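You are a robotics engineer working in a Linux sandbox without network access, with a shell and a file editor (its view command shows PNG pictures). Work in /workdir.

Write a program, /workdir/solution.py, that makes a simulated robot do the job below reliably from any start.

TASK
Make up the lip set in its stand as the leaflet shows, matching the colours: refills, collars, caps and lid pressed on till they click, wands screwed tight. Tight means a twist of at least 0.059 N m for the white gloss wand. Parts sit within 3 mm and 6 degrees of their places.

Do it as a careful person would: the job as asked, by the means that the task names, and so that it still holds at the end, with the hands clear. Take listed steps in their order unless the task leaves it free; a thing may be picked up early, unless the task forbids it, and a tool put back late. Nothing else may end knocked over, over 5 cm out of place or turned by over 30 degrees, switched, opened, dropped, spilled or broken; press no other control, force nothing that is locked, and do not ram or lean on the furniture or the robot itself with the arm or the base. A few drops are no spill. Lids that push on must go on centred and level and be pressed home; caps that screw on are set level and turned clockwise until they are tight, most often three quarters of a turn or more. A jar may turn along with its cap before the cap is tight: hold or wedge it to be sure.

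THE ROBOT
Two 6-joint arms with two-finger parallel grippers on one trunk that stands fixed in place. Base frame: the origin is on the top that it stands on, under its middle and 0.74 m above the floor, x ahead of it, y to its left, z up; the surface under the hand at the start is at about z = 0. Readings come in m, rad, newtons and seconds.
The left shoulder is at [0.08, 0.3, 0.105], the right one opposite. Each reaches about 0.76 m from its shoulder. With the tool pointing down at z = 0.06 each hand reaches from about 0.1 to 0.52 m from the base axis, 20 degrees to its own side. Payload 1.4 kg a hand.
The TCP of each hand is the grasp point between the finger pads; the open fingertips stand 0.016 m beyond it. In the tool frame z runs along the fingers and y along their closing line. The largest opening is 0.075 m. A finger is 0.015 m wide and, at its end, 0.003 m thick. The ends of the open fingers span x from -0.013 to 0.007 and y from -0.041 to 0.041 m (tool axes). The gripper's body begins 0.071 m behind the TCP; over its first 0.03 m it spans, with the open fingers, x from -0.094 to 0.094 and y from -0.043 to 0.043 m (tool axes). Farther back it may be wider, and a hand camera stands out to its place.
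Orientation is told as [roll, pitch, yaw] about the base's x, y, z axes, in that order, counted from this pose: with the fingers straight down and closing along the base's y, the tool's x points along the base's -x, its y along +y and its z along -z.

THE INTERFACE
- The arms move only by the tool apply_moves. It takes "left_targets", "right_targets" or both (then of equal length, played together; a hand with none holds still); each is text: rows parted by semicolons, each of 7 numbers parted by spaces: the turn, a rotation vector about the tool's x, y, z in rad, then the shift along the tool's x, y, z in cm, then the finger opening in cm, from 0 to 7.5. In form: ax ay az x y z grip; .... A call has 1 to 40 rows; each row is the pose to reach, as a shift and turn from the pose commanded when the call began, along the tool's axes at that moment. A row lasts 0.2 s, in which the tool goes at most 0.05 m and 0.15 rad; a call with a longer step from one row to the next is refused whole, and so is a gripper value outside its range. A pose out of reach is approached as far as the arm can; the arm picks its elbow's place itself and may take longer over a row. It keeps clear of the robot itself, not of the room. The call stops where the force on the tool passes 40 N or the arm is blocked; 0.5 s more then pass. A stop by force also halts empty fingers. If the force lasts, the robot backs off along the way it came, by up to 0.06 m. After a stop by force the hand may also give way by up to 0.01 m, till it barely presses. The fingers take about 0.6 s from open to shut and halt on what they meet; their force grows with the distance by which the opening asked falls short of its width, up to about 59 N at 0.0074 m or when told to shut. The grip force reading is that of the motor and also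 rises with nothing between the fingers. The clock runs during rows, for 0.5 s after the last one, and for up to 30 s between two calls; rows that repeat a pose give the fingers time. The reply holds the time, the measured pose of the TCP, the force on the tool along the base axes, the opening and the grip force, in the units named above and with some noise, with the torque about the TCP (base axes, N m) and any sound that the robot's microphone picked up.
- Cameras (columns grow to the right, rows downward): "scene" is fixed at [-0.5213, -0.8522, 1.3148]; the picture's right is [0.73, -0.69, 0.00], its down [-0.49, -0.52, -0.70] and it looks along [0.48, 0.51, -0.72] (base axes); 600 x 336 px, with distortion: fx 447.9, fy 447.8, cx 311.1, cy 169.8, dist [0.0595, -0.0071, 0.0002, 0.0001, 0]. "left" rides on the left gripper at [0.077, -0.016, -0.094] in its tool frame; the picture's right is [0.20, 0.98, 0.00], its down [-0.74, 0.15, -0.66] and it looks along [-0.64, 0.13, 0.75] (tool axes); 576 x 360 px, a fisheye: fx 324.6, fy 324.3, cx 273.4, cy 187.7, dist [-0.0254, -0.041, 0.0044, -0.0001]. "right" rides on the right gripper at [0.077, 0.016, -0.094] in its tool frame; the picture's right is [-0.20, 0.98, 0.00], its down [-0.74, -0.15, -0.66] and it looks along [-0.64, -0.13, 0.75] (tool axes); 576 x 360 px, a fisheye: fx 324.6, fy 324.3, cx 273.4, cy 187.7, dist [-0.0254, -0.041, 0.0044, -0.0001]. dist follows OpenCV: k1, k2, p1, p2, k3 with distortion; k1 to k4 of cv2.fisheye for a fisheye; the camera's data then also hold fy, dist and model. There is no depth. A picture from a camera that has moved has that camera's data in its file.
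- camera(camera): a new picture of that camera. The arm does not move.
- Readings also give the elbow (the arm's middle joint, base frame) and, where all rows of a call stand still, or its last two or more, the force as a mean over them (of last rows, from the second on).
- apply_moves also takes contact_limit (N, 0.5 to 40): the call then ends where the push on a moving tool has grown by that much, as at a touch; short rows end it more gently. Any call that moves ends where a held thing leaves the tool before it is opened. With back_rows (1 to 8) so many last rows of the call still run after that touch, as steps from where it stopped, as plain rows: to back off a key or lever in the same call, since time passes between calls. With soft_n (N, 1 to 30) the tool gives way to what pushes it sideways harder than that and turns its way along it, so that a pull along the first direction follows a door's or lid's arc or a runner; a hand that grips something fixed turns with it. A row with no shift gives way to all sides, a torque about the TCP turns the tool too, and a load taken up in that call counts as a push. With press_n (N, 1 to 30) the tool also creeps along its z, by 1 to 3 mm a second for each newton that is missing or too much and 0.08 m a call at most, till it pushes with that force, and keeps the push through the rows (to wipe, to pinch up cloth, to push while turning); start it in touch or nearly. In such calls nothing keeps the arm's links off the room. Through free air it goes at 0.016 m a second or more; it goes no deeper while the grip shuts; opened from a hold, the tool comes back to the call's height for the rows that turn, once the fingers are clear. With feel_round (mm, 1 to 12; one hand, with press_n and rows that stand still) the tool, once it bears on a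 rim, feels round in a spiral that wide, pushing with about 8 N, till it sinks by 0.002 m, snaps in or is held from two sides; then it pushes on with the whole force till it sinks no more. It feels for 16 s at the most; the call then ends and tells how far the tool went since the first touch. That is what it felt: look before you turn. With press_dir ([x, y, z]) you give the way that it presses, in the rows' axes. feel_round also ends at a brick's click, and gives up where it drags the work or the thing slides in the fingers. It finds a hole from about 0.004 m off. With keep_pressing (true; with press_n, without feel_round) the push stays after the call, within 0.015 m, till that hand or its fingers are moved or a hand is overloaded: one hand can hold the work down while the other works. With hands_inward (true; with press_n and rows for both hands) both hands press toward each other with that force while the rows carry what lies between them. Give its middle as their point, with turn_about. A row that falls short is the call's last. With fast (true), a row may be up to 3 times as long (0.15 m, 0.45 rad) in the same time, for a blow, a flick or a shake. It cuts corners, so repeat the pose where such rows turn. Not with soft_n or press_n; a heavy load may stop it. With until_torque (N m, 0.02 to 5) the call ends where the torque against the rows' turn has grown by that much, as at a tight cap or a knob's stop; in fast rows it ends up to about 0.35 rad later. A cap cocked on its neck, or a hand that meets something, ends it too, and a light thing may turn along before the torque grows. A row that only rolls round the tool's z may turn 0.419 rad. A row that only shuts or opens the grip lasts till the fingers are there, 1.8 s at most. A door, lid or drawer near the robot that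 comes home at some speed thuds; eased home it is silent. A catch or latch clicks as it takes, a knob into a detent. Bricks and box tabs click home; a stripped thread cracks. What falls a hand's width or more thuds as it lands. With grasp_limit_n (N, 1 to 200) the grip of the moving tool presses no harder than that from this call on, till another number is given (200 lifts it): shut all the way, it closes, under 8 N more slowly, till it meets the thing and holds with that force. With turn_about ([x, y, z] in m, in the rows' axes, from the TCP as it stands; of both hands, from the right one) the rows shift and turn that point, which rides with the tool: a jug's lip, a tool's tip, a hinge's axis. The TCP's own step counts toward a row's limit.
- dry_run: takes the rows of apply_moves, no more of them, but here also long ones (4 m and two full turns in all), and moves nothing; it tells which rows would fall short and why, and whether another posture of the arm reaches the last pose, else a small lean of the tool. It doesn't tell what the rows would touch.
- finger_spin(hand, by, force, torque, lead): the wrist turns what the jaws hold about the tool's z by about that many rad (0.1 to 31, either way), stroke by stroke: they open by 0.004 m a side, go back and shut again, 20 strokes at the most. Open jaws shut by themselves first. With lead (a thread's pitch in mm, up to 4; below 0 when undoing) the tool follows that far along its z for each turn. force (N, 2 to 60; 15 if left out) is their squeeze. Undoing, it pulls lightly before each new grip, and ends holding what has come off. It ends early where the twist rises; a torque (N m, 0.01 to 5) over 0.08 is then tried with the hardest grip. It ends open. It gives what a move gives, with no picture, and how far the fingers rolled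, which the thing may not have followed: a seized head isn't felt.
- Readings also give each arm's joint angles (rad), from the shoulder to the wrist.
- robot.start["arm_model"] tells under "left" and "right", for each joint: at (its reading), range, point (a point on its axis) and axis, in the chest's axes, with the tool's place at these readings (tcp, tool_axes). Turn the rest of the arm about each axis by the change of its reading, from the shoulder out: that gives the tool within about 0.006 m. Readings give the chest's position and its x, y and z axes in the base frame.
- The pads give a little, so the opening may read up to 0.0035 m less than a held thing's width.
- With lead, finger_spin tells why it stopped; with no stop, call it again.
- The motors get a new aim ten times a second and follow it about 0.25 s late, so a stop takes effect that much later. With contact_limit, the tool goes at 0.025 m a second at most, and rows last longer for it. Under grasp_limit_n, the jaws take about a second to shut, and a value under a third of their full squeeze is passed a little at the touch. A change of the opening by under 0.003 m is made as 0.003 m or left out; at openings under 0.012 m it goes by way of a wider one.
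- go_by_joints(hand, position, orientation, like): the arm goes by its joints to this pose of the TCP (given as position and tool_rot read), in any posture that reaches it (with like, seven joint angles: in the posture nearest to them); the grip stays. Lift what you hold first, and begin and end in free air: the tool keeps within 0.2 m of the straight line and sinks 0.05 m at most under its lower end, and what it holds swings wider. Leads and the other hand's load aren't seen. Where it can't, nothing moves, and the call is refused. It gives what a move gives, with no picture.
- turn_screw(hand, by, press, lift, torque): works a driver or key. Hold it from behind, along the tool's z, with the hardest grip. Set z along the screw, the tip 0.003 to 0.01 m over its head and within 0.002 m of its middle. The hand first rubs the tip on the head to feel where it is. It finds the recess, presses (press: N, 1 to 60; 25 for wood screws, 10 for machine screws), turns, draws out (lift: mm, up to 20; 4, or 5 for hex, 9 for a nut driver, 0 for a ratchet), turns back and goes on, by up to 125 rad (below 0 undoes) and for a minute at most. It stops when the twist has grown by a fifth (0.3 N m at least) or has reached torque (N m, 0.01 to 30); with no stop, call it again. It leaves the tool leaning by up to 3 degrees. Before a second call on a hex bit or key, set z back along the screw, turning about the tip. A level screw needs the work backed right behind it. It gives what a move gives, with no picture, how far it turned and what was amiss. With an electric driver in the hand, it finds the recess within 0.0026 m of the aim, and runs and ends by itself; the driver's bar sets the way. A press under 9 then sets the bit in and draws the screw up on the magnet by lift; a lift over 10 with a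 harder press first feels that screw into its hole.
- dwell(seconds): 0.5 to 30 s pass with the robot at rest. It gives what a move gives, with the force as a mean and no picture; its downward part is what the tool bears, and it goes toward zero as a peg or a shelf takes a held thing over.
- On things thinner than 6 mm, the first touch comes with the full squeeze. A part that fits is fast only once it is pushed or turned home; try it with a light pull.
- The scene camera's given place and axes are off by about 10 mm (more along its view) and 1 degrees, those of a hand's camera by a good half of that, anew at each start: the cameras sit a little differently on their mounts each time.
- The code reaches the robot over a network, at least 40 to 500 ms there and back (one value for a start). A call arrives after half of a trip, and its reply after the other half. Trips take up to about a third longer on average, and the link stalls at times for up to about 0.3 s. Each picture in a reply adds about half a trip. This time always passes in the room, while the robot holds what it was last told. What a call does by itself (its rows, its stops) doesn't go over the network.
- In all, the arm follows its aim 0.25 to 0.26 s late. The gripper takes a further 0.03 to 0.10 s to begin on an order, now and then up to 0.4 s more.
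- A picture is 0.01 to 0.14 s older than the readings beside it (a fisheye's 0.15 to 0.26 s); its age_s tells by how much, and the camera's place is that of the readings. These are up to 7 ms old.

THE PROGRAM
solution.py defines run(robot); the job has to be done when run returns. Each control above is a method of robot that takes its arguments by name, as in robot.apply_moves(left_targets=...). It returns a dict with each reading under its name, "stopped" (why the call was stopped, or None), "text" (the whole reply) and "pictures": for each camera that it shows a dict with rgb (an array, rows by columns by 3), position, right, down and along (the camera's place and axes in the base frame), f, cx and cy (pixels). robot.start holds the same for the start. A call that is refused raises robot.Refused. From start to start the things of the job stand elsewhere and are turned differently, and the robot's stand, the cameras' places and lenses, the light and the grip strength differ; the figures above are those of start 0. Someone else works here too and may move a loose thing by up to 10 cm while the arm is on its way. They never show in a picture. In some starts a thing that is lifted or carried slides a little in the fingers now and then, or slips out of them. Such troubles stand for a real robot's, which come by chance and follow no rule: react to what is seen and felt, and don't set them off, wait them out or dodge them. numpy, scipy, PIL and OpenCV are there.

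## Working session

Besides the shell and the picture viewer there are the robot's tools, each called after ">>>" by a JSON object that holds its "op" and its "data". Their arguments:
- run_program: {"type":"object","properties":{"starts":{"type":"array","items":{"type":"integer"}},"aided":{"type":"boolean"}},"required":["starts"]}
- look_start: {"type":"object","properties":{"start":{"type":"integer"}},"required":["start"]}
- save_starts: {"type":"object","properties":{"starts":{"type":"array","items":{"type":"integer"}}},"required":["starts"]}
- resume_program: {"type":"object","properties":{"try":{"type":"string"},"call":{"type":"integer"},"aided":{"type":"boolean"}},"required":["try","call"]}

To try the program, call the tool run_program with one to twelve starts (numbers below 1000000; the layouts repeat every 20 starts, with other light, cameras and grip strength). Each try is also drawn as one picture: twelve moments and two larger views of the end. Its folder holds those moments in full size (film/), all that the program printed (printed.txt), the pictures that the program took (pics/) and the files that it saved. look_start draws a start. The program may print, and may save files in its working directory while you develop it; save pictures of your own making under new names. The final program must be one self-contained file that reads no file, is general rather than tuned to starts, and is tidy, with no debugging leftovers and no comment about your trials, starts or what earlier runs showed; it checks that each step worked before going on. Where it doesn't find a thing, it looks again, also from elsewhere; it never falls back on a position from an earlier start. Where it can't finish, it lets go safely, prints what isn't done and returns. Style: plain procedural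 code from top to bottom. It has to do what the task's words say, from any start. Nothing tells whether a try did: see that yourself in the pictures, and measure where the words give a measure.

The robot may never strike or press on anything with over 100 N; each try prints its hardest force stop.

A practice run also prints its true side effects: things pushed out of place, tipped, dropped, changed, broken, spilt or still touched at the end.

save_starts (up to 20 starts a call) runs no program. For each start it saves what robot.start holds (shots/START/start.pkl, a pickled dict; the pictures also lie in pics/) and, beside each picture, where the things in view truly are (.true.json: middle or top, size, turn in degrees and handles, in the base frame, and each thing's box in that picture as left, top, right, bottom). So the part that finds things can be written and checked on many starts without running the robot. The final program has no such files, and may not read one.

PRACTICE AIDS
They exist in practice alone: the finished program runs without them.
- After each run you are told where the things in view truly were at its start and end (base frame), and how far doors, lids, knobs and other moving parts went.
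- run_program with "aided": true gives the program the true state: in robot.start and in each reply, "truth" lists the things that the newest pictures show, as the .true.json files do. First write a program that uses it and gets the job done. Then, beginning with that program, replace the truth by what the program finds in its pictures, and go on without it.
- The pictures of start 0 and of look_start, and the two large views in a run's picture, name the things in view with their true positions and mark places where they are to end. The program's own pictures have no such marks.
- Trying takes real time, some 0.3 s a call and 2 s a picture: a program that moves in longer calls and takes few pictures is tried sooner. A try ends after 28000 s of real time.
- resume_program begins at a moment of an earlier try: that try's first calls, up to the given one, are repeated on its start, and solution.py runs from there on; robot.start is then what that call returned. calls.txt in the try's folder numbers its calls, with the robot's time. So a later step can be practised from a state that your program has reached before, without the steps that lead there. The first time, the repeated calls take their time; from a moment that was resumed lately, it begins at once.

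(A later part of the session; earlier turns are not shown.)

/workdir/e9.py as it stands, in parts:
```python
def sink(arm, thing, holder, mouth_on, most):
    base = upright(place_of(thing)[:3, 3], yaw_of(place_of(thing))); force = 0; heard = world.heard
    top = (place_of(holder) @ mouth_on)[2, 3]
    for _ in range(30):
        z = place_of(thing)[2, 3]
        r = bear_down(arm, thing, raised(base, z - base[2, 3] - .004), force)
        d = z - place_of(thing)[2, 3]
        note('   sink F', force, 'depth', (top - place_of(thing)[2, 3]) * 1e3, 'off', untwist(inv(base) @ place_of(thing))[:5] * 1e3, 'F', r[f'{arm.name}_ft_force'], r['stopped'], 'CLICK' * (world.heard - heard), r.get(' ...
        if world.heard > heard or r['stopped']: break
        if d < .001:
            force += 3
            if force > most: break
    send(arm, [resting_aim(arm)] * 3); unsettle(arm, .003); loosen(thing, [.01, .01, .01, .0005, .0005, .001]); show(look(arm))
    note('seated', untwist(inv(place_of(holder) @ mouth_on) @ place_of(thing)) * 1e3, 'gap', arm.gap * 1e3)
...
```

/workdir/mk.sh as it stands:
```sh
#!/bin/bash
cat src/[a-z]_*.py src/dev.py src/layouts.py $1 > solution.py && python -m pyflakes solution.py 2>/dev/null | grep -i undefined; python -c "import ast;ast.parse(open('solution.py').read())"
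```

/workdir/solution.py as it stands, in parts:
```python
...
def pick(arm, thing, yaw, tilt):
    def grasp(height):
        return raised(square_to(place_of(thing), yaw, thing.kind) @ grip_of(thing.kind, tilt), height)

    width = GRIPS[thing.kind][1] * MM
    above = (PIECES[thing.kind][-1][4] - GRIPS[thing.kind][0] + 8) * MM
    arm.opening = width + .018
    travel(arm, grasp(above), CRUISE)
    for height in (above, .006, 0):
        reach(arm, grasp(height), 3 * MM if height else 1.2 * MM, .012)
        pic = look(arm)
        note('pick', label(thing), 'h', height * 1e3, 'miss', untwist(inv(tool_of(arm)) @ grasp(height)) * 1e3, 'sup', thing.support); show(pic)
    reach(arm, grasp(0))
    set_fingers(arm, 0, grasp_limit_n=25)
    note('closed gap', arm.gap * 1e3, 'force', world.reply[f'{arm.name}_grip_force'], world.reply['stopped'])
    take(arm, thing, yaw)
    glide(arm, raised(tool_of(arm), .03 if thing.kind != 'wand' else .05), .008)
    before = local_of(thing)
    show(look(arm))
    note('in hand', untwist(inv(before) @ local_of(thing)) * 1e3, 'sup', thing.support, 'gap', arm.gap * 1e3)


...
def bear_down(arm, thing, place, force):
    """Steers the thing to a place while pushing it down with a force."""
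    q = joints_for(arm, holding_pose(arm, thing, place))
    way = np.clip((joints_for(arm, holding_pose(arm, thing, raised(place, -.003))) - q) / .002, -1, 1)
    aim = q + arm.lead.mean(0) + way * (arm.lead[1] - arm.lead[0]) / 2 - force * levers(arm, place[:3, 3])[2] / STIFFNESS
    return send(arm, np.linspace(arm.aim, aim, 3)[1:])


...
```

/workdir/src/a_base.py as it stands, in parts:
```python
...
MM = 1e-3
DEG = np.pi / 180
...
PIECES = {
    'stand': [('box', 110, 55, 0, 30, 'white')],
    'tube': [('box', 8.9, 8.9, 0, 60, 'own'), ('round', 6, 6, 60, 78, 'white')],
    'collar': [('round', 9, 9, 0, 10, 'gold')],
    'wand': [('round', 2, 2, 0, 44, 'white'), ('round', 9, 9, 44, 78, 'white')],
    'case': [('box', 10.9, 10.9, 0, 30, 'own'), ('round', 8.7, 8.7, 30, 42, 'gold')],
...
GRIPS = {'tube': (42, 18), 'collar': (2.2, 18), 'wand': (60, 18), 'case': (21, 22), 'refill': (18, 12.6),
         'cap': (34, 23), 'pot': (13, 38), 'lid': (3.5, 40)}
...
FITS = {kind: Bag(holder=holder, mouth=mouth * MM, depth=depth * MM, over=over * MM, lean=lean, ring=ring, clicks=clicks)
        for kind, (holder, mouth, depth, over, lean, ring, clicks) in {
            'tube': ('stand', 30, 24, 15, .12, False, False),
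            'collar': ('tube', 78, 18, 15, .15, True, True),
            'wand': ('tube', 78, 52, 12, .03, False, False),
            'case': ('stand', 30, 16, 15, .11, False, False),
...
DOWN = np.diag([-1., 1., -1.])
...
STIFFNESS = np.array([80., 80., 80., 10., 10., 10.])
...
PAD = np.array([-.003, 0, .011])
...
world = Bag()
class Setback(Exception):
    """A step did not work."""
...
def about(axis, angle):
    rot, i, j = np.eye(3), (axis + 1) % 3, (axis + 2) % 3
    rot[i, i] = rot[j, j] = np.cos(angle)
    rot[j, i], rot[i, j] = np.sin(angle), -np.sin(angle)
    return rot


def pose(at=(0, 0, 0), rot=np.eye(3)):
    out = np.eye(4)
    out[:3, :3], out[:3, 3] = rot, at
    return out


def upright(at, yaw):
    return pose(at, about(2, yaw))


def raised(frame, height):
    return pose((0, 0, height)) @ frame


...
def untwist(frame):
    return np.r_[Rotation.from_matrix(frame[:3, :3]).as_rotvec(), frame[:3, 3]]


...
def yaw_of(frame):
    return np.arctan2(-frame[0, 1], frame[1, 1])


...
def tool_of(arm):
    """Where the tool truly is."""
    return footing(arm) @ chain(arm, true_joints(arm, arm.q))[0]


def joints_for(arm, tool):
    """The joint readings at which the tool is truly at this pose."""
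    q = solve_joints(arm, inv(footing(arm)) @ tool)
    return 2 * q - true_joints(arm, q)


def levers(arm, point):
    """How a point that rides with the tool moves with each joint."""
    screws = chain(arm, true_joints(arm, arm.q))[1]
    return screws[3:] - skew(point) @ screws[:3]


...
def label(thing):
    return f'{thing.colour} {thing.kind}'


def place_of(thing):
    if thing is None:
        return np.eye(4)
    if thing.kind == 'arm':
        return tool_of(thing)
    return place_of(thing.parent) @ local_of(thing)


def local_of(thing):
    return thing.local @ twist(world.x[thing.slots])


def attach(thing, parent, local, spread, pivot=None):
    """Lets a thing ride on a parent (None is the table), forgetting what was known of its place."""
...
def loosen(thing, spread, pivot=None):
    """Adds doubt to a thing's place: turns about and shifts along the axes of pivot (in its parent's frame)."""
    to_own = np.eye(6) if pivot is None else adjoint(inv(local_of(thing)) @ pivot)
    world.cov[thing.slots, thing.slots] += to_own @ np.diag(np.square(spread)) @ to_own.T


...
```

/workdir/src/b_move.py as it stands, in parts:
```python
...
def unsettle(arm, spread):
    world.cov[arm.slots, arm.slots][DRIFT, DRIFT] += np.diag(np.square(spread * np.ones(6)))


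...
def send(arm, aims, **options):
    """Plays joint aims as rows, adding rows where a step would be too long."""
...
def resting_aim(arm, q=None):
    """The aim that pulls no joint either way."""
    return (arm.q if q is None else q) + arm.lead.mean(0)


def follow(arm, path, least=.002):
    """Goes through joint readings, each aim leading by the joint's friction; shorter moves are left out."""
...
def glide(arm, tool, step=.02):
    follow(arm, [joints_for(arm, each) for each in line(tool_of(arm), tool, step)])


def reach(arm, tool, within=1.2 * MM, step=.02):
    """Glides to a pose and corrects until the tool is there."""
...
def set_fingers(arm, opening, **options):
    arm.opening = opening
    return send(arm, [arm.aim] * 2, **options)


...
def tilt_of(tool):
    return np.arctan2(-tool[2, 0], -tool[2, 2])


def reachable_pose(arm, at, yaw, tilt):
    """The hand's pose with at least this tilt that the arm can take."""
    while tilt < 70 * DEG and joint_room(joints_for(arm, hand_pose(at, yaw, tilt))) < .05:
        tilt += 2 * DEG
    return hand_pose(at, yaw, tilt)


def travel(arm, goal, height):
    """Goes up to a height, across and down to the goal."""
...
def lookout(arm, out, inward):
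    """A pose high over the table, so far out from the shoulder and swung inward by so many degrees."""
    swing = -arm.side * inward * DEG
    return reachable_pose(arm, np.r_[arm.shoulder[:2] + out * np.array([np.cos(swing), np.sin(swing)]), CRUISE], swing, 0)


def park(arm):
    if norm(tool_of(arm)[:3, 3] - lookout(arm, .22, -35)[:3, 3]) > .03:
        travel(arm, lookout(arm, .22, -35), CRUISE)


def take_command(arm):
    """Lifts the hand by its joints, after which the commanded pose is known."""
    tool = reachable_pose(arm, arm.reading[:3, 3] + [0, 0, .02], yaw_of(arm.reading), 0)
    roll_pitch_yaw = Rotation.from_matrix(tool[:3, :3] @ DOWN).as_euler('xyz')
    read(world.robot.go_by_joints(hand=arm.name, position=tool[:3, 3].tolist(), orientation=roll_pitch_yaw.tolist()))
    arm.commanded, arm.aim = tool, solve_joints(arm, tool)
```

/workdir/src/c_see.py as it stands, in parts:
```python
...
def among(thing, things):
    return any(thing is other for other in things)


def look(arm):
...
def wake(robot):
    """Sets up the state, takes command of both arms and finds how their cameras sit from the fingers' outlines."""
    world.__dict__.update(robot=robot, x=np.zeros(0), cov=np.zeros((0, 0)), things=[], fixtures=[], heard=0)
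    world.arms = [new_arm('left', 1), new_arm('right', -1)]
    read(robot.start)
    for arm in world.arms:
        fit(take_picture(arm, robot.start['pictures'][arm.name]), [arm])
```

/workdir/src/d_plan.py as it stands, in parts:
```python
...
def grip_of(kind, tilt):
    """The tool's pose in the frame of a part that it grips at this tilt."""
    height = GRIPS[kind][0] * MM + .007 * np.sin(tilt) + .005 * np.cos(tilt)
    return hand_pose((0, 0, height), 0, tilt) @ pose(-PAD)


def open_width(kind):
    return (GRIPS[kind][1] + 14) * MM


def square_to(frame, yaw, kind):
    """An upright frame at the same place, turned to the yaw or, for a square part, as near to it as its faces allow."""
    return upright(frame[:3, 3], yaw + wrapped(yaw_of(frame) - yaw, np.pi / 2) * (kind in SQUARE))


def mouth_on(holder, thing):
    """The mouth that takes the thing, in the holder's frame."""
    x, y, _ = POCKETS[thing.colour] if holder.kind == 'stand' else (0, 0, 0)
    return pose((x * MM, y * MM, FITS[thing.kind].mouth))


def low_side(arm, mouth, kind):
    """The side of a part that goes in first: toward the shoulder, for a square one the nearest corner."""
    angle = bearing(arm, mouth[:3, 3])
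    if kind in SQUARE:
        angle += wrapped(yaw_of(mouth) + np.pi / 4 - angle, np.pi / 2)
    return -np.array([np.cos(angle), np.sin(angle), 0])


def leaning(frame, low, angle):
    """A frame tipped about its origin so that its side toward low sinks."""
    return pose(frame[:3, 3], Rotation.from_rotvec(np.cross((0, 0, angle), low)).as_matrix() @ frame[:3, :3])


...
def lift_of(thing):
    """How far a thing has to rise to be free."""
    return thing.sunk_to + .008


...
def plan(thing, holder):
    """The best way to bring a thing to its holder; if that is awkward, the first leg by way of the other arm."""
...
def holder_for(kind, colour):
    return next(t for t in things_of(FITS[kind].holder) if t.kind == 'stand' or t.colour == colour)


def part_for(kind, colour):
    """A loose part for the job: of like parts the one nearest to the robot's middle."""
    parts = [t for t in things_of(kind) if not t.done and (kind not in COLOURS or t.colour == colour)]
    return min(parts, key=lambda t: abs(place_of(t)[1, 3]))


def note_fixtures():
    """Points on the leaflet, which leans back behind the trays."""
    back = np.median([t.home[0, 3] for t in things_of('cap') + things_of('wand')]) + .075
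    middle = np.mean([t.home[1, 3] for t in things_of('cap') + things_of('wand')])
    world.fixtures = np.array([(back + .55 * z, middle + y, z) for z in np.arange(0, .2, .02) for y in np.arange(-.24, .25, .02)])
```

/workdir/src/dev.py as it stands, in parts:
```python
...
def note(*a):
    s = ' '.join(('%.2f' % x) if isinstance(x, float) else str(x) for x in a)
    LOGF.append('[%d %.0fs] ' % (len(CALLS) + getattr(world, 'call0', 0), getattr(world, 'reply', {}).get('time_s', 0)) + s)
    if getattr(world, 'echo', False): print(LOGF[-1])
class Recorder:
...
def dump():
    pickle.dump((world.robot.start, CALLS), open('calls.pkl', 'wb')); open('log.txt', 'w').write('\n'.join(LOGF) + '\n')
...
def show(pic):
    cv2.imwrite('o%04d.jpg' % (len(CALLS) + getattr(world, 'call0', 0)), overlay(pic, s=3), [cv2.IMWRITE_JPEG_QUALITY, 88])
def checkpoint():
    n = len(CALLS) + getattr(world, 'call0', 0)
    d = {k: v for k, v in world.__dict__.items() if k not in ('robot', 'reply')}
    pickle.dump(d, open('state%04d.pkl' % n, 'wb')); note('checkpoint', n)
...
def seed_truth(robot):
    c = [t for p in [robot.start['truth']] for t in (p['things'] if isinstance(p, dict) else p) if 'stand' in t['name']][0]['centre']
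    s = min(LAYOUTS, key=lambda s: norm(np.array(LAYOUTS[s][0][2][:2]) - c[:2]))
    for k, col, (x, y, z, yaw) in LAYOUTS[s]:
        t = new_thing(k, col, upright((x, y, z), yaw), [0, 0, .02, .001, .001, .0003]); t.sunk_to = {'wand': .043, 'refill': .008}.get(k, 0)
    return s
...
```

```bash
cd /workdir && sed -i "s/'wand': ('tube', 78, 52, 12, .03, False, False)/'wand': ('tube', 78, 52, 12, 0, False, False)/" src/a_base.py && cat > src/f_work.py <<'E'


# ---------------------------------------------------------------- picking up

def top_of(kind):
    return PIECES[kind][-1][4] * MM


def clearing(kind):
    """How far the hand rises from its grip till the fingertips are over the part."""
    return top_of(kind) - GRIPS[kind][0] * MM + .01


def pick(move, thing):
    arm = move.arm

    def grasp(height):
        return raised(square_to(place_of(thing), move.pick_yaw, thing.kind) @ grip_of(thing.kind, move.tilt), height)

    arm.opening = open_width(thing.kind)
    travel(arm, grasp(clearing(thing.kind)), cruise(arm))
    for height, within in ((clearing(thing.kind), 3 * MM), (.003, 2 * MM)):
        reach(arm, grasp(height), within, .012)
        pic = look(arm)
        note('pick h', height * 1e3, 'miss', untwist(inv(tool_of(arm)) @ grasp(height)) * 1e3, 'sup', float(thing.support)); show(pic)
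        if not among(thing, pic.shown):
            raise Setback(f'the {label(thing)} is not where it was')
    reach(arm, grasp(0))
    set_fingers(arm, 0, grasp_limit_n=30)
    note('closed gap', arm.gap * 1e3, 'force', world.reply[f'{arm.name}_grip_force'], 'miss', untwist(inv(tool_of(arm)) @ grasp(0)) * 1e3)
    lift = lift_of(thing)
    take(arm, thing)
    check_grip(arm)
    glide(arm, raised(tool_of(arm), lift), .006)


def take(arm, thing):
    """Notes that the fingers have shut on a thing, which centres it and squares it between them."""
    local = inv(tool_of(arm)) @ place_of(thing) @ upright((0, 0, 0), yaw_of(tool_of(arm)) - yaw_of(place_of(thing)))
    foot = local[:3, 3] * [1, 0, 1]
    attach(thing, arm, pose(foot, about(1, np.arctan2(-local[0, 2], -local[2, 2])) @ DOWN),
           [.008, .012, .008, .0006, .0003, .0007], pose(PAD))
    arm.held, thing.sunk_to = thing, 0.


def check_grip(arm):
    if abs(arm.gap / MM + .8 - GRIPS[arm.held.kind][1]) > 2:
        raise Setback(f'the {label(arm.held)} is not in the fingers')


def cruise(arm):
    """The height at which the hand and what it holds pass over everything."""
    return .155 + (GRIPS[arm.held.kind][0] * MM - .012 if arm.held else 0)


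def holding_pose(thing, place):
    return place @ inv(local_of(thing))


# ---------------------------------------------------------------- setting in

UP = np.array([0, 0, 1.])
JOLT = np.array([3, 6, 6, 6, 4, 3]) * 1e-3


def pushing_aim(arm, q, way, point, force):
    """The aim that takes the joints to q, each going its way, while a point on the tool pushes with a force."""
    return q + arm.lead.mean(0) + way * (arm.lead[1] - arm.lead[0]) / 2 + force @ levers(arm, point) / STIFFNESS


def aim_at(arm, thing, spot):
    """Turns the wrist till the thing's foot will land on a spot when the shoulder alone lowers it."""
    for _ in range(3):
        foot = place_of(thing)[:3, 3]
        lever = levers(arm, foot)
        landing = np.eye(3)[:2] - np.outer(lever[:2, 1] / lever[2, 1], UP)
        miss = landing @ (spot - foot)
        if norm(miss) < .7 * MM:
            break
        change = np.zeros(6)
        change[3:5] = np.linalg.solve(landing @ lever[:, 3:5], miss)
        change *= abs(change) > .002
        goal = arm.q + change
        follow(arm, [goal - .014 * (change != 0)] * 2 + [goal])


def slip_in(arm, thing, mouth, low):
    """Sets the leaning thing down on the mouth, slides it till its low edge catches, and rights it."""
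    fit, foot = FITS[thing.kind], place_of(thing)[:3, 3]
    rel = lambda: untwist(inv(mouth) @ place_of(thing)) * 1e3
    lever = levers(arm, foot)
    sweep = (-low if fit.ring else low) * (fit.lean > 0)
    shoulder, sliding = np.eye(6)[1], np.zeros(6)
    sliding[[1, 3, 4]] = np.linalg.solve(lever[:, [1, 3, 4]], sweep)
    down = arm.q + shoulder * (mouth[2, 3] - foot[2] - .001) / lever[2, 1]
    aims = [pushing_aim(arm, q, shoulder, foot, 0 * UP) for q in np.linspace(arm.q, down, 4)]
    aims += [pushing_aim(arm, down, shoulder, foot, -force * UP) for force in (.6, 1.2, 2, 2)]
    way = np.where(shoulder, 1, np.clip(.6 * sliding, -1, 1))
    aims += [pushing_aim(arm, down + .007 * k * sliding, way, foot, 1.8 * k * sweep - 2 * UP) for k in np.linspace(0, 1, 8)]
    send(arm, aims + aims[-1:])
    note('   slid', rel(), world.reply[f'{arm.name}_ft_force'])
    caught, shares = pose(place_of(thing)[:3, 3], mouth[:3, :3]), np.linspace(0, 1, 7)[1:]
    path = [joints_for(arm, holding_pose(thing, raised(leaning(caught, low, fit.lean * (1 - k)), -.003 * k))) for k in shares]
    way = np.clip((path[-1] - arm.q) / .01, -1, 1)
    aims = [pushing_aim(arm, q, way, foot, 1.5 * (1 - k * k) * sweep - 1.5 * UP) for q, k in zip(path, shares)]
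    send(arm, aims + aims[-1:] + [resting_aim(arm, path[-1])])
    note('   righted', rel(), world.reply[f'{arm.name}_ft_force'])


def jolted(arm, holder):
    """Adds the doubt that comes of a touch: the arm flexes, and the holder shifts within its play."""
    unsettle(arm, JOLT)
    if holder.kind != 'stand':
        loosen(holder, [.02, .02, .02, .0003, .0003, 0])
        holder = holder.parent
    loosen(holder, [0, 0, .003, .0004, .0004, 0])
    if arm.held:
        loosen(arm.held, [.003, .02, .003, .0004, .0001, .0006], pose(PAD))


def enter(move, thing, holder):
    """Brings the held thing's foot into or round its holder's mouth."""
    arm, fit = move.arm, FITS[thing.kind]

    def mouth():
        return square_to(place_of(holder) @ mouth_on(holder, thing), move.put_yaw, thing.kind)

    def rel():
        return untwist(inv(mouth()) @ place_of(thing)) * 1e3

    low = low_side(arm, mouth(), thing.kind)
    back = .0015 * (low if fit.ring else -low) * (fit.lean > 0)
    travel(arm, holding_pose(thing, raised(mouth(), fit.over)), cruise(arm))
    check_grip(arm)
    before = local_of(thing)
    loosen(thing, [.004, .03, .004, .001, .0001, .002], pose(PAD))
    pic = look(arm); show(pic)
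    note('over', rel(), 'in hand', untwist(inv(before) @ local_of(thing)) * 1e3, 'sup', float(thing.support), float(holder.support))
    reach(arm, holding_pose(thing, raised(mouth(), fit.over)), 2.5 * MM)
    for attempt, (along, across) in enumerate([(0, 0), (0, 0), (.7, 1), (.7, -1), (-1, 0), (1.5, 0), (0, 2), (0, -2)]):
        aside = back + (along * back / .0015 + across * np.cross(UP, low)) * MM if fit.lean else (along * low + across * np.cross(UP, low)) * MM
        lever = levers(arm, mouth()[:3, 3])[:, 1]
        hover = pose(aside + lever * .005 / lever[2]) @ leaning(mouth(), low, fit.lean)
        reach(arm, holding_pose(thing, hover), 2 * MM, .008)
        show(look(arm))
        aim_at(arm, thing, mouth()[:3, 3] + aside)
        note('  hover', rel(), 'sup', float(thing.support), float(holder.support))
        slip_in(arm, thing, mouth(), low)
        jolted(arm, holder)
        show(look(arm))
        note('   seen', rel(), float(thing.support), float(holder.support))
        depth = mouth()[2, 3] - place_of(thing)[2, 3]
        if depth > .003:
            note('ENTERED', label(thing), attempt)
            return
        glide(arm, holding_pose(thing, upright(place_of(thing)[:3, 3] + (depth + .007) * UP, yaw_of(mouth()))), .004)
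        jolted(arm, holder)
        show(look(arm))
    raise Setback(f'the {label(thing)} would not go in')


def bear_down(arm, thing, place, force, drive=1.):
    """Steers the thing to a place while pushing it down with a force."""
    q = joints_for(arm, holding_pose(thing, place))
    way = drive * np.clip((joints_for(arm, holding_pose(thing, raised(place, -.003))) - q) / .002, -1, 1)
    return send(arm, np.linspace(arm.aim, pushing_aim(arm, q, way, place[:3, 3], -force * UP), 3)[1:])


def seat_of(holder, thing):
    """Where the thing is to end, in its holder's frame."""
    return raised(mouth_on(holder, thing), -FITS[thing.kind].depth)


def press_home(arm, thing, holder, heard):
    """Pushes the thing down its holder, ever harder where it stops, till it clicks or bears."""
    fit, force = FITS[thing.kind], 0
    base = holder if holder.kind == 'stand' else holder.parent
    axis = place_of(base) @ mouth_on(base, thing if holder.kind == 'stand' else holder)
    axis = upright((*axis[:2, 3], 0), yaw_of(place_of(thing)))
    top = (place_of(holder) @ mouth_on(holder, thing))[2, 3]
    for _ in range(40):
        height = place_of(thing)[2, 3]
        r = bear_down(arm, thing, raised(axis, height - .004), force)
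        note('   sink F', force, 'depth', (top - place_of(thing)[2, 3]) * 1e3, 'off', untwist(inv(axis) @ place_of(thing))[:5] * 1e3, 'F', r[f'{arm.name}_ft_force'], r['stopped'], 'SNAP' * (world.heard - heard))
        if r['stopped'] or (fit.clicks and world.heard > heard):
            break
        if height - place_of(thing)[2, 3] < .001:
            if force >= (24 if fit.clicks else 3):
                break
            force += 3
    bear_down(arm, thing, raised(axis, place_of(thing)[2, 3] + .001 + .0005 * force), 0, 0)


def let_go(arm, holder):
    """Opens the fingers and lifts them clear of the thing, which is taken to stay on the holder."""
    thing, arm.held = arm.held, None
    turn = yaw_of(place_of(thing)) - yaw_of(place_of(holder))
    set_fingers(arm, open_width(thing.kind))
    play = [.02, .02, .02, .0005, .0005, .0015] if holder.kind == 'stand' else [.01, .01, 0, .0002, .0002, .0015]
    attach(thing, holder, square_to(seat_of(holder, thing), turn, thing.kind), play)
    jolted(arm, holder)
    glide(arm, reachable_pose(arm, tool_of(arm)[:3, 3] + clearing(thing.kind) * UP, yaw_of(tool_of(arm)), tilt_of(tool_of(arm))), .008)


def put_down(move, thing):
    arm = move.arm
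    spot = upright(move.spot, move.put_yaw)
    travel(arm, holding_pose(thing, raised(spot, .012)), cruise(arm))
    check_grip(arm)
    show(look(arm))
    reach(arm, holding_pose(thing, raised(spot, .003)), 1.5 * MM, .006)
    for _ in range(8):
        height = place_of(thing)[2, 3]
        bear_down(arm, thing, raised(spot, height - spot[2, 3] - .003), 0)
        if height - place_of(thing)[2, 3] < .0007 and height < spot[2, 3] + .002:
            break
    note('put down', untwist(inv(spot) @ place_of(thing)) * 1e3)
    send(arm, [resting_aim(arm)])
    set_fingers(arm, open_width(thing.kind))
    arm.held = None
    attach(thing, None, upright((*place_of(thing)[:2, 3], spot[2, 3]), yaw_of(place_of(thing))), [0, 0, .03, .002, .002, .0003])
    unsettle(arm, JOLT)
    glide(arm, raised(tool_of(arm), clearing(thing.kind)), .008)
    show(look(arm))


def do_job(kind, colour):
    thing, holder = part_for(kind, colour), holder_for(kind, colour)
    while True:
        move = plan(thing, holder)
        note('====', kind, colour, move.arm.name, 'tilt', move.tilt / DEG, 'cost', move.cost, 'spot', move.spot)
        park(next(arm for arm in world.arms if arm is not move.arm))
        pick(move, thing)
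        if move.spot is None:
            break
        put_down(move, thing)
    heard = world.heard
    checkpoint()
    enter(move, thing, holder)
    press_home(move.arm, thing, holder, heard)
    if kind == 'wand':
        jolted(move.arm, holder); show(look(move.arm)); note('wand at', untwist(inv(place_of(holder) @ seat_of(holder, thing)) @ place_of(thing)) * 1e3, float(thing.support)); checkpoint()
    let_go(move.arm, holder)
    show(look(move.arm))
    note('left', kind, untwist(inv(seat_of(holder, thing)) @ local_of(thing)) * 1e3, float(thing.support), 'snaps', world.heard - heard)
    thing.done = True
    checkpoint()
E
cat > e11.py <<'E'
def run(robot):
    try:
        wake(Recorder(robot,True)); s = seed_truth(robot); note_fixtures()
        left, right = world.arms
        for arm in world.arms: take_command(arm); travel(arm,lookout(arm,.22,-10),.19)
        todo = {3: 0, 2: 0, 17: 0, 11: 1, 16: 1, 12: 1, 19: 2, 6: 2}[s]
        for arm in world.arms:
            for out,inward in [(.19,30),(.21,55)]:
                travel(arm,lookout(arm,out,inward),.19); show(look(arm))
            park(arm)
        for kind, colour in [[('tube', 'brown'), ('collar', 'brown'), ('wand', 'brown')], [('case', 'pink'), ('refill', 'pink'), ('cap', 'pink')], [('pot', 'green'), ('lid', 'green')]][todo]:
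            do_job(kind, colour)
    except Exception as e: print(repr(e)); note(traceback.format_exc())
    finally: dump()
E
./mk.sh e11.py
```

```text
(no output)
```

>>> {"op": "run_program", "data": {"starts": [3,2,11,16,19,6], "aided": true}}

```text
start 3: the program ran to its end; ended at 206 s after 131 calls; force stops 0; side effects: none; picture: runs/015_start3/film.png
truly, at the start (base frame, m): stone lip set stand middle [0.309, 0.024, 0.015], turned -10.0 degrees; red lipstick case middle [0.264, 0.196, 0.026], turned 93.0 degrees; pink lipstick case middle [0.258, 0.32, 0.026], turned 93.0 degrees; purple lipstick case middle [0.261, 0.258, 0.026], turned 93.0 degrees; orange gloss tube middle [0.338, -0.267, 0.044], turned 83.0 degrees; brown gloss tube middle [0.33, -0.329, 0.044], turned 83.0 degrees; teal gloss tube middle [0.346, -0.206, 0.044], turned 83.0 degrees; green balm pot middle [0.281, 0.378, 0.02], turned 93.0 degrees; red lipstick refill middle [0.331, 0.261, 0.029], turned 93.0 degrees; gold lipstick cap middle [0.398, 0.326, 0.032], turned 93.0 degrees; pink lipstick refill middle [0.334, 0.199, 0.029], turned 93.0 degrees; gold lipstick cap middle [0.401, 0.264, 0.032], turned 93.0 degrees; purple lipstick refill middle [0.328, 0.323, 0.029], turned 93.0 degrees; gold lipstick cap middle [0.404, 0.202, 0.032], turned 93.0 degrees; gold gloss collar middle [0.277, -0.197, 0.01], turned 83.0 degrees; white gloss wand middle [0.417, -0.215, 0.05], turned 83.0 degrees
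truly, at the end (base frame, m): stone lip set stand middle [0.309, 0.024, 0.015], turned -10.0 degrees; red lipstick case middle [0.264, 0.196, 0.026], turned 93.0 degrees; pink lipstick case middle [0.258, 0.32, 0.026], turned 93.0 degrees; purple lipstick case middle [0.261, 0.258, 0.026], turned 93.0 degrees; orange gloss tube middle [0.338, -0.267, 0.044], turned 83.0 degrees; brown gloss tube middle [0.284, 0.057, 0.045], turned 170.0 degrees; teal gloss tube middle [0.346, -0.206, 0.044], turned 83.0 degrees; green balm pot middle [0.281, 0.378, 0.02], turned 93.0 degrees; red lipstick refill middle [0.331, 0.261, 0.029], turned 93.0 degrees; gold lipstick cap middle [0.398, 0.326, 0.032], turned 93.0 degrees; pink lipstick refill middle [0.334, 0.199, 0.029], turned 93.0 degrees; gold lipstick cap middle [0.401, 0.264, 0.032], turned 93.0 degrees; purple lipstick refill middle [0.328, 0.323, 0.029], turned 93.0 degrees; gold lipstick cap middle [0.404, 0.202, 0.032], turned 93.0 degrees; gold gloss collar middle [0.284, 0.057, 0.069], turned 90.0 degrees; white gloss wand middle [0.284, 0.057, 0.074], turned 127.0 degrees

start 2: the program ran to its end; ended at 193 s after 122 calls; force stops 0; side effects: none; picture: runs/015_start2/film.png
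truly, at the start (base frame, m): stone lip set stand middle [0.358, -0.017, 0.015], turned -9.0 degrees; red lipstick case middle [0.316, 0.196, 0.026], turned 92.0 degrees; pink lipstick case middle [0.312, 0.32, 0.026], turned 92.0 degrees; purple lipstick case middle [0.314, 0.258, 0.026], turned 92.0 degrees; orange gloss tube middle [0.394, -0.246, 0.044], turned 87.0 degrees; brown gloss tube middle [0.391, -0.307, 0.044], turned 87.0 degrees; teal gloss tube middle [0.397, -0.184, 0.044], turned 87.0 degrees; green balm pot middle [0.335, 0.377, 0.02], turned 92.0 degrees; red lipstick refill middle [0.384, 0.26, 0.029], turned 92.0 degrees; gold lipstick cap middle [0.452, 0.324, 0.032], turned 92.0 degrees; pink lipstick refill middle [0.386, 0.198, 0.029], turned 92.0 degrees; gold lipstick cap middle [0.454, 0.262, 0.032], turned 92.0 degrees; purple lipstick refill middle [0.382, 0.322, 0.029], turned 92.0 degrees; gold lipstick cap middle [0.456, 0.2, 0.032], turned 92.0 degrees; gold gloss collar middle [0.327, -0.18, 0.01], turned 87.0 degrees; white gloss wand middle [0.469, -0.187, 0.05], turned 87.0 degrees
truly, at the end (base frame, m): stone lip set stand middle [0.358, -0.017, 0.015], turned -9.0 degrees; red lipstick case middle [0.316, 0.196, 0.026], turned 92.0 degrees; pink lipstick case middle [0.312, 0.32, 0.026], turned 92.0 degrees; purple lipstick case middle [0.314, 0.258, 0.026], turned 92.0 degrees; orange gloss tube middle [0.394, -0.246, 0.044], turned 87.0 degrees; brown gloss tube middle [0.333, 0.015, 0.045], turned 171.0 degrees; teal gloss tube middle [0.397, -0.184, 0.044], turned 87.0 degrees; green balm pot middle [0.335, 0.377, 0.02], turned 92.0 degrees; red lipstick refill middle [0.384, 0.26, 0.029], turned 92.0 degrees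; gold lipstick cap middle [0.452, 0.324, 0.032], turned 92.0 degrees; pink lipstick refill middle [0.386, 0.198, 0.029], turned 92.0 degrees; gold lipstick cap middle [0.454, 0.262, 0.032], turned 92.0 degrees; purple lipstick refill middle [0.382, 0.322, 0.029], turned 92.0 degrees; gold lipstick cap middle [0.456, 0.2, 0.032], turned 92.0 degrees; gold gloss collar middle [0.333, 0.015, 0.069], turned 93.0 degrees; white gloss wand middle [0.333, 0.015, 0.074], turned 121.0 degrees

start 11: the program ran to its end; ended at 176 s after 113 calls; force stops 0; side effects: none; picture: runs/015_start11/film.png
truly, at the start (base frame, m): stone lip set stand middle [0.291, 0.02, 0.015], turned 178.0 degrees; red lipstick case middle [0.258, 0.182, 0.026], turned 89.0 degrees; pink lipstick case middle [0.259, 0.306, 0.026], turned 89.0 degrees; purple lipstick case middle [0.259, 0.244, 0.026], turned 89.0 degrees; orange gloss tube middle [0.341, -0.24, 0.044], turned 86.0 degrees; brown gloss tube middle [0.337, -0.302, 0.044], turned 86.0 degrees; teal gloss tube middle [0.345, -0.178, 0.044], turned 86.0 degrees; green balm pot middle [0.285, 0.363, 0.02], turned 89.0 degrees; red lipstick refill middle [0.329, 0.243, 0.029], turned 89.0 degrees; gold lipstick cap middle [0.399, 0.304, 0.032], turned 89.0 degrees; pink lipstick refill middle [0.328, 0.181, 0.029], turned 89.0 degrees; gold lipstick cap middle [0.399, 0.242, 0.032], turned 89.0 degrees; purple lipstick refill middle [0.329, 0.305, 0.029], turned 89.0 degrees; gold lipstick cap middle [0.398, 0.18, 0.032], turned 89.0 degrees; gold gloss collar middle [0.275, -0.174, 0.01], turned 86.0 degrees; white gloss wand middle [0.417, -0.183, 0.05], turned 86.0 degrees
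truly, at the end (base frame, m): stone lip set stand middle [0.291, 0.02, 0.015], turned 178.0 degrees; red lipstick case middle [0.258, 0.182, 0.026], turned 89.0 degrees; pink lipstick case middle [0.322, 0.047, 0.035], turned 87.0 degrees; purple lipstick case middle [0.259, 0.244, 0.026], turned 89.0 degrees; orange gloss tube middle [0.341, -0.24, 0.044], turned 86.0 degrees; brown gloss tube middle [0.337, -0.302, 0.044], turned 86.0 degrees; teal gloss tube middle [0.345, -0.178, 0.044], turned 86.0 degrees; red lipstick refill middle [0.329, 0.243, 0.029], turned 89.0 degrees; gold lipstick cap middle [0.399, 0.304, 0.032], turned 89.0 degrees; gold lipstick cap middle [0.399, 0.242, 0.032], turned 89.0 degrees; gold lipstick cap middle [0.322, 0.047, 0.071], turned 65.0 degrees; gold gloss collar middle [0.275, -0.174, 0.01], turned 86.0 degrees; white gloss wand middle [0.417, -0.183, 0.05], turned 86.0 degrees; gold gloss collar middle [0.271, -0.236, 0.01], turned 86.0 degrees; white gloss wand middle [0.413, -0.245, 0.05], turned 86.0 degrees; gold gloss collar middle [0.267, -0.298, 0.01], turned 86.0 degrees

start 16: the program ran to its end; ended at 217 s after 124 calls; force stops 0; side effects: none; picture: runs/015_start16/film.png
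truly, at the start (base frame, m): stone lip set stand middle [0.316, 0.056, 0.015], turned -81.0 degrees; red lipstick case middle [0.272, 0.237, 0.026], turned 94.0 degrees; pink lipstick case middle [0.264, 0.36, 0.026], turned 94.0 degrees; purple lipstick case middle [0.268, 0.299, 0.026], turned 94.0 degrees; orange gloss tube middle [0.337, -0.192, 0.044], turned 92.0 degrees; brown gloss tube middle [0.339, -0.254, 0.044], turned 92.0 degrees; teal gloss tube middle [0.334, -0.13, 0.044], turned 92.0 degrees; green balm pot middle [0.285, 0.419, 0.02], turned 94.0 degrees; red lipstick refill middle [0.338, 0.303, 0.029], turned 94.0 degrees; gold lipstick cap middle [0.404, 0.37, 0.032], turned 94.0 degrees; pink lipstick refill middle [0.342, 0.241, 0.029], turned 94.0 degrees; gold lipstick cap middle [0.408, 0.308, 0.032], turned 94.0 degrees; purple lipstick refill middle [0.334, 0.365, 0.029], turned 94.0 degrees; gold lipstick cap middle [0.412, 0.246, 0.032], turned 94.0 degrees; gold gloss collar middle [0.264, -0.133, 0.01], turned 92.0 degrees; white gloss wand middle [0.406, -0.127, 0.05], turned 92.0 degrees
truly, at the end (base frame, m): stone lip set stand middle [0.316, 0.056, 0.015], turned -80.0 degrees; red lipstick case middle [0.272, 0.237, 0.026], turned 94.0 degrees; pink lipstick case middle [0.283, 0.081, 0.035], turned 9.0 degrees; purple lipstick case middle [0.268, 0.299, 0.026], turned 94.0 degrees; orange gloss tube middle [0.337, -0.192, 0.044], turned 92.0 degrees; brown gloss tube middle [0.339, -0.254, 0.044], turned 92.0 degrees; teal gloss tube middle [0.334, -0.13, 0.044], turned 92.0 degrees; green balm pot middle [0.285, 0.419, 0.02], turned 94.0 degrees; red lipstick refill middle [0.338, 0.303, 0.029], turned 94.0 degrees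; gold lipstick cap middle [0.404, 0.37, 0.032], turned 94.0 degrees; gold lipstick cap middle [0.408, 0.308, 0.032], turned 94.0 degrees; purple lipstick refill middle [0.334, 0.365, 0.029], turned 94.0 degrees; gold lipstick cap middle [0.283, 0.081, 0.071], turned 58.0 degrees; gold gloss collar middle [0.264, -0.133, 0.01], turned 92.0 degrees; gold gloss collar middle [0.267, -0.195, 0.01], turned 92.0 degrees; white gloss wand middle [0.409, -0.189, 0.05], turned 92.0 degrees

start 19: the program ran to its end; ended at 207 s after 126 calls; force stops 0; side effects: none; picture: runs/015_start19/film.png
truly, at the start (base frame, m): stone lip set stand middle [0.289, -0.05, 0.015], turned -56.0 degrees; red lipstick case middle [0.258, 0.132, 0.026], turned 90.0 degrees; pink lipstick case middle [0.258, 0.256, 0.026], turned 90.0 degrees; purple lipstick case middle [0.258, 0.194, 0.026], turned 90.0 degrees; orange gloss tube middle [0.328, -0.294, 0.044], turned 90.0 degrees; brown gloss tube middle [0.328, -0.356, 0.044], turned 90.0 degrees; teal gloss tube middle [0.328, -0.232, 0.044], turned 90.0 degrees; green balm pot middle [0.283, 0.313, 0.02], turned 90.0 degrees; red lipstick refill middle [0.328, 0.194, 0.029], turned 90.0 degrees; gold lipstick cap middle [0.398, 0.256, 0.032], turned 90.0 degrees; pink lipstick refill middle [0.328, 0.132, 0.029], turned 90.0 degrees; gold lipstick cap middle [0.398, 0.194, 0.032], turned 90.0 degrees; purple lipstick refill middle [0.328, 0.256, 0.029], turned 90.0 degrees; gold lipstick cap middle [0.398, 0.132, 0.032], turned 90.0 degrees; gold gloss collar middle [0.258, -0.232, 0.01], turned 90.0 degrees; white gloss wand middle [0.4, -0.232, 0.05], turned 90.0 degrees
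truly, at the end (base frame, m): stone lip set stand middle [0.289, -0.05, 0.015], turned -56.0 degrees; red lipstick case middle [0.258, 0.132, 0.026], turned 90.0 degrees; pink lipstick case middle [0.258, 0.256, 0.026], turned 90.0 degrees; purple lipstick case middle [0.258, 0.194, 0.026], turned 90.0 degrees; orange gloss tube middle [0.328, -0.294, 0.044], turned 90.0 degrees; brown gloss tube middle [0.328, -0.356, 0.044], turned 90.0 degrees; teal gloss tube middle [0.328, -0.232, 0.044], turned 90.0 degrees; green balm pot middle [0.334, -0.117, 0.035], turned 34.0 degrees; red lipstick refill middle [0.328, 0.194, 0.029], turned 90.0 degrees; gold lipstick cap middle [0.398, 0.256, 0.032], turned 90.0 degrees; pink lipstick refill middle [0.328, 0.132, 0.029], turned 90.0 degrees; gold lipstick cap middle [0.398, 0.194, 0.032], turned 90.0 degrees; purple lipstick refill middle [0.328, 0.256, 0.029], turned 90.0 degrees; gold lipstick cap middle [0.398, 0.132, 0.032], turned 90.0 degrees; gold gloss collar middle [0.258, -0.232, 0.01], turned 90.0 degrees; white gloss wand middle [0.4, -0.232, 0.05], turned 90.0 degrees

start 6: the program ran to its end; ended at 230 s after 117 calls; force stops 0; side effects: none; picture: runs/015_start6/film.png
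truly, at the start (base frame, m): stone lip set stand middle [0.374, -0.141, 0.015], turned -3.0 degrees; red lipstick case middle [0.326, 0.086, 0.026], turned 92.0 degrees; pink lipstick case middle [0.322, 0.21, 0.026], turned 92.0 degrees; purple lipstick case middle [0.324, 0.148, 0.026], turned 92.0 degrees; orange gloss tube middle [0.384, -0.365, 0.044], turned 87.0 degrees; brown gloss tube middle [0.381, -0.427, 0.044], turned 87.0 degrees; teal gloss tube middle [0.387, -0.303, 0.044], turned 87.0 degrees; green balm pot middle [0.345, 0.268, 0.02], turned 92.0 degrees; red lipstick refill middle [0.394, 0.151, 0.029], turned 92.0 degrees; gold lipstick cap middle [0.462, 0.215, 0.032], turned 92.0 degrees; pink lipstick refill middle [0.396, 0.089, 0.029], turned 92.0 degrees; gold lipstick cap middle [0.464, 0.153, 0.032], turned 92.0 degrees; purple lipstick refill middle [0.392, 0.213, 0.029], turned 92.0 degrees; gold lipstick cap middle [0.466, 0.091, 0.032], turned 92.0 degrees; gold gloss collar middle [0.317, -0.299, 0.01], turned 87.0 degrees; white gloss wand middle [0.459, -0.307, 0.05], turned 87.0 degrees
truly, at the end (base frame, m): stone lip set stand middle [0.374, -0.141, 0.015], turned -3.0 degrees; red lipstick case middle [0.326, 0.086, 0.026], turned 92.0 degrees; pink lipstick case middle [0.322, 0.21, 0.026], turned 92.0 degrees; purple lipstick case middle [0.324, 0.148, 0.026], turned 92.0 degrees; orange gloss tube middle [0.384, -0.365, 0.044], turned 87.0 degrees; brown gloss tube middle [0.381, -0.427, 0.044], turned 87.0 degrees; teal gloss tube middle [0.387, -0.303, 0.044], turned 87.0 degrees; green balm pot middle [0.454, -0.145, 0.035], turned -93.0 degrees; red lipstick refill middle [0.394, 0.151, 0.029], turned 92.0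 degrees; gold lipstick cap middle [0.462, 0.215, 0.032], turned 92.0 degrees; pink lipstick refill middle [0.396, 0.089, 0.029], turned 92.0 degrees; gold lipstick cap middle [0.464, 0.153, 0.032], turned 92.0 degrees; purple lipstick refill middle [0.392, 0.213, 0.029], turned 92.0 degrees; gold lipstick cap middle [0.466, 0.091, 0.032], turned 92.0 degrees; gold gloss collar middle [0.317, -0.299, 0.01], turned 87.0 degrees; white gloss wand middle [0.459, -0.307, 0.05], turned 87.0 degrees
```

```bash
cd /workdir; for s in 3 2 11 16 19 6; do echo "## $s"; grep -h -E "====|ENTERED|left [a-z]* \[|SNAP|Error|Setback|wand at" runs/015_start$s/log.txt | cut -c1-130; done
```

```text
## 3
[14 33s] ==== tube brown right tilt 8.00 cost 0.16 spot None
[41 78s] ENTERED brown tube 0
[53 91s] left tube [  -2.79   -4.29 1568.57    0.26   -0.17   -0.67] 0.51 snaps 0
[53 91s] ==== collar brown right tilt 12.00 cost 0.30 spot None
[75 128s] ENTERED gold collar 0
[83 137s]    sink F 18 depth 24.53 off [-1.05 -7.84  2.08 -0.27 -0.97] F [-1.7, -1.1, 19.7] None SNAP
[87 142s] left collar [   1.65   -0.78 -362.28    0.01    0.02   -0.18] 0.43 snaps 1
[87 142s] ==== wand brown right tilt 16.00 cost 0.76 spot None
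[117 191s] ENTERED white wand 1
[128 202s] wand at [ -15.62  -63.49 -346.29    0.63   -0.11    5.49] 0.59
[131 205s] left wand [  -2.93   -3.57 -346.      0.02    0.08   -0.66] 0.63 snaps 0
## 2
[14 33s] ==== tube brown right tilt 8.00 cost 0.28 spot None
[39 76s] ENTERED brown tube 0
[48 87s] left tube [ -14.87    2.38 1605.17    0.41   -0.23   -0.97] 0.73 snaps 0
[48 87s] ==== collar brown right tilt 8.00 cost 0.15 spot None
[66 119s] ENTERED gold collar 0
[75 128s]    sink F 21 depth 26.37 off [ 6.59 -2.67  2.46 -2.12  0.47] F [0.6, 2.2, 24.0] None SNAP
[79 132s] left collar [  -1.51   -1.43 -589.93   -0.01    0.11   -2.92] 0.46 snaps 1
[79 132s] ==== wand brown right tilt 16.00 cost 0.51 spot None
[103 173s] ENTERED white wand 0
[119 189s] wand at [  -5.62  -22.87 -589.99    1.63   -0.97    1.35] 0.92
[122 192s] left wand [   4.79    7.94 -589.98    0.02   -0.07    2.39] 0.67 snaps 0
## 11
[14 32s] ==== case pink left tilt 8.00 cost 0.43 spot None
[36 69s] ENTERED pink case 0
[45 79s] left case [   4.07   -6.83 3135.86   -0.08    0.21    0.01] 0.80 snaps 0
[45 79s] ==== refill pink left tilt 8.00 cost 0.06 spot None
[68 116s] ENTERED pink refill 0
[74 122s]    sink F 12 depth 14.01 off [ 0.04 -8.55 -0.98  0.2   0.12] F [-3.6, 2.7, 15.4] None SNAP
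[78 127s] left refill [   4.58    3.04 -714.97    0.     -0.03    0.59] 0.76 snaps 1
[78 127s] ==== cap pink left tilt 8.00 cost 0.06 spot None
[97 159s] ENTERED gold cap 0
[113 176s] left cap [   2.84    3.85 -710.7    -0.01    0.     -0.2 ] 0.69 snaps 0
## 16
[14 35s] ==== case pink left tilt 8.00 cost 0.38 spot None
[50 100s] ENTERED pink case 2
[59 111s] left case [-4.67 -8.19  8.46  0.09 -0.17  0.42] 0.74 snaps 0
[59 111s] ==== refill pink left tilt 8.00 cost 0.06 spot None
[77 146s] ENTERED pink refill 0
[83 154s]    sink F 12 depth 14.58 off [-11.31  -3.25  -1.59  -0.36  -1.88] F [1.4, -0.6, 17.5] None SNAP
[87 159s] left refill [ -2.06  -0.57 610.71   0.     0.05   1.6 ] 0.81 snaps 1
[87 159s] ==== cap pink left tilt 8.00 cost 0.06 spot None
[107 197s] ENTERED gold cap 0
[124 217s] left cap [  7.06   0.72 652.22  -0.07   0.04  -0.89] 0.71 snaps 0
## 19
[14 32s] ==== pot green left tilt 16.00 cost 0.51 spot None
[89 150s] ENTERED green pot 5
[96 157s] left pot [12.7   9.13  4.88 -0.02  0.31 -0.43] 0.70 snaps 0
[96 157s] ==== lid green left tilt 16.00 cost 0.51 spot None
[118 198s] ENTERED gold lid 0
[122 203s]    sink F 6 depth 8.81 off [-7.87 -8.22 -0.7  -0.11 -0.23] F [5.2, -6.9, 11.5] None SNAP
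[126 207s] left lid [  2.1   -5.23 -40.61   0.03  -0.05  -0.01] 0.66 snaps 1
## 6
[14 35s] ==== pot green left tilt 8.00 cost 2.48 spot [0.18 0.   0.  ]
[37 74s] ==== pot green right tilt 8.00 cost 0.30 spot None
[57 120s] ENTERED green pot 0
[63 127s] left pot [ -2.64  30.59 -13.42  -0.14   0.15  -0.91] 0.38 snaps 0
[63 127s] ==== lid green left tilt 8.00 cost 2.13 spot [0.18 0.   0.  ]
[86 170s] ==== lid green right tilt 8.00 cost 0.06 spot None
[110 221s] ENTERED gold lid 0
[113 225s]    sink F 6 depth 10.12 off [ -4.95 -11.15  -0.02   1.77  -0.09] F [5.3, 1.8, 13.2] None SNAP
[117 229s] left lid [ -2.05  -5.82 437.48  -0.04   0.05  -0.12] 0.80 snaps 1
```

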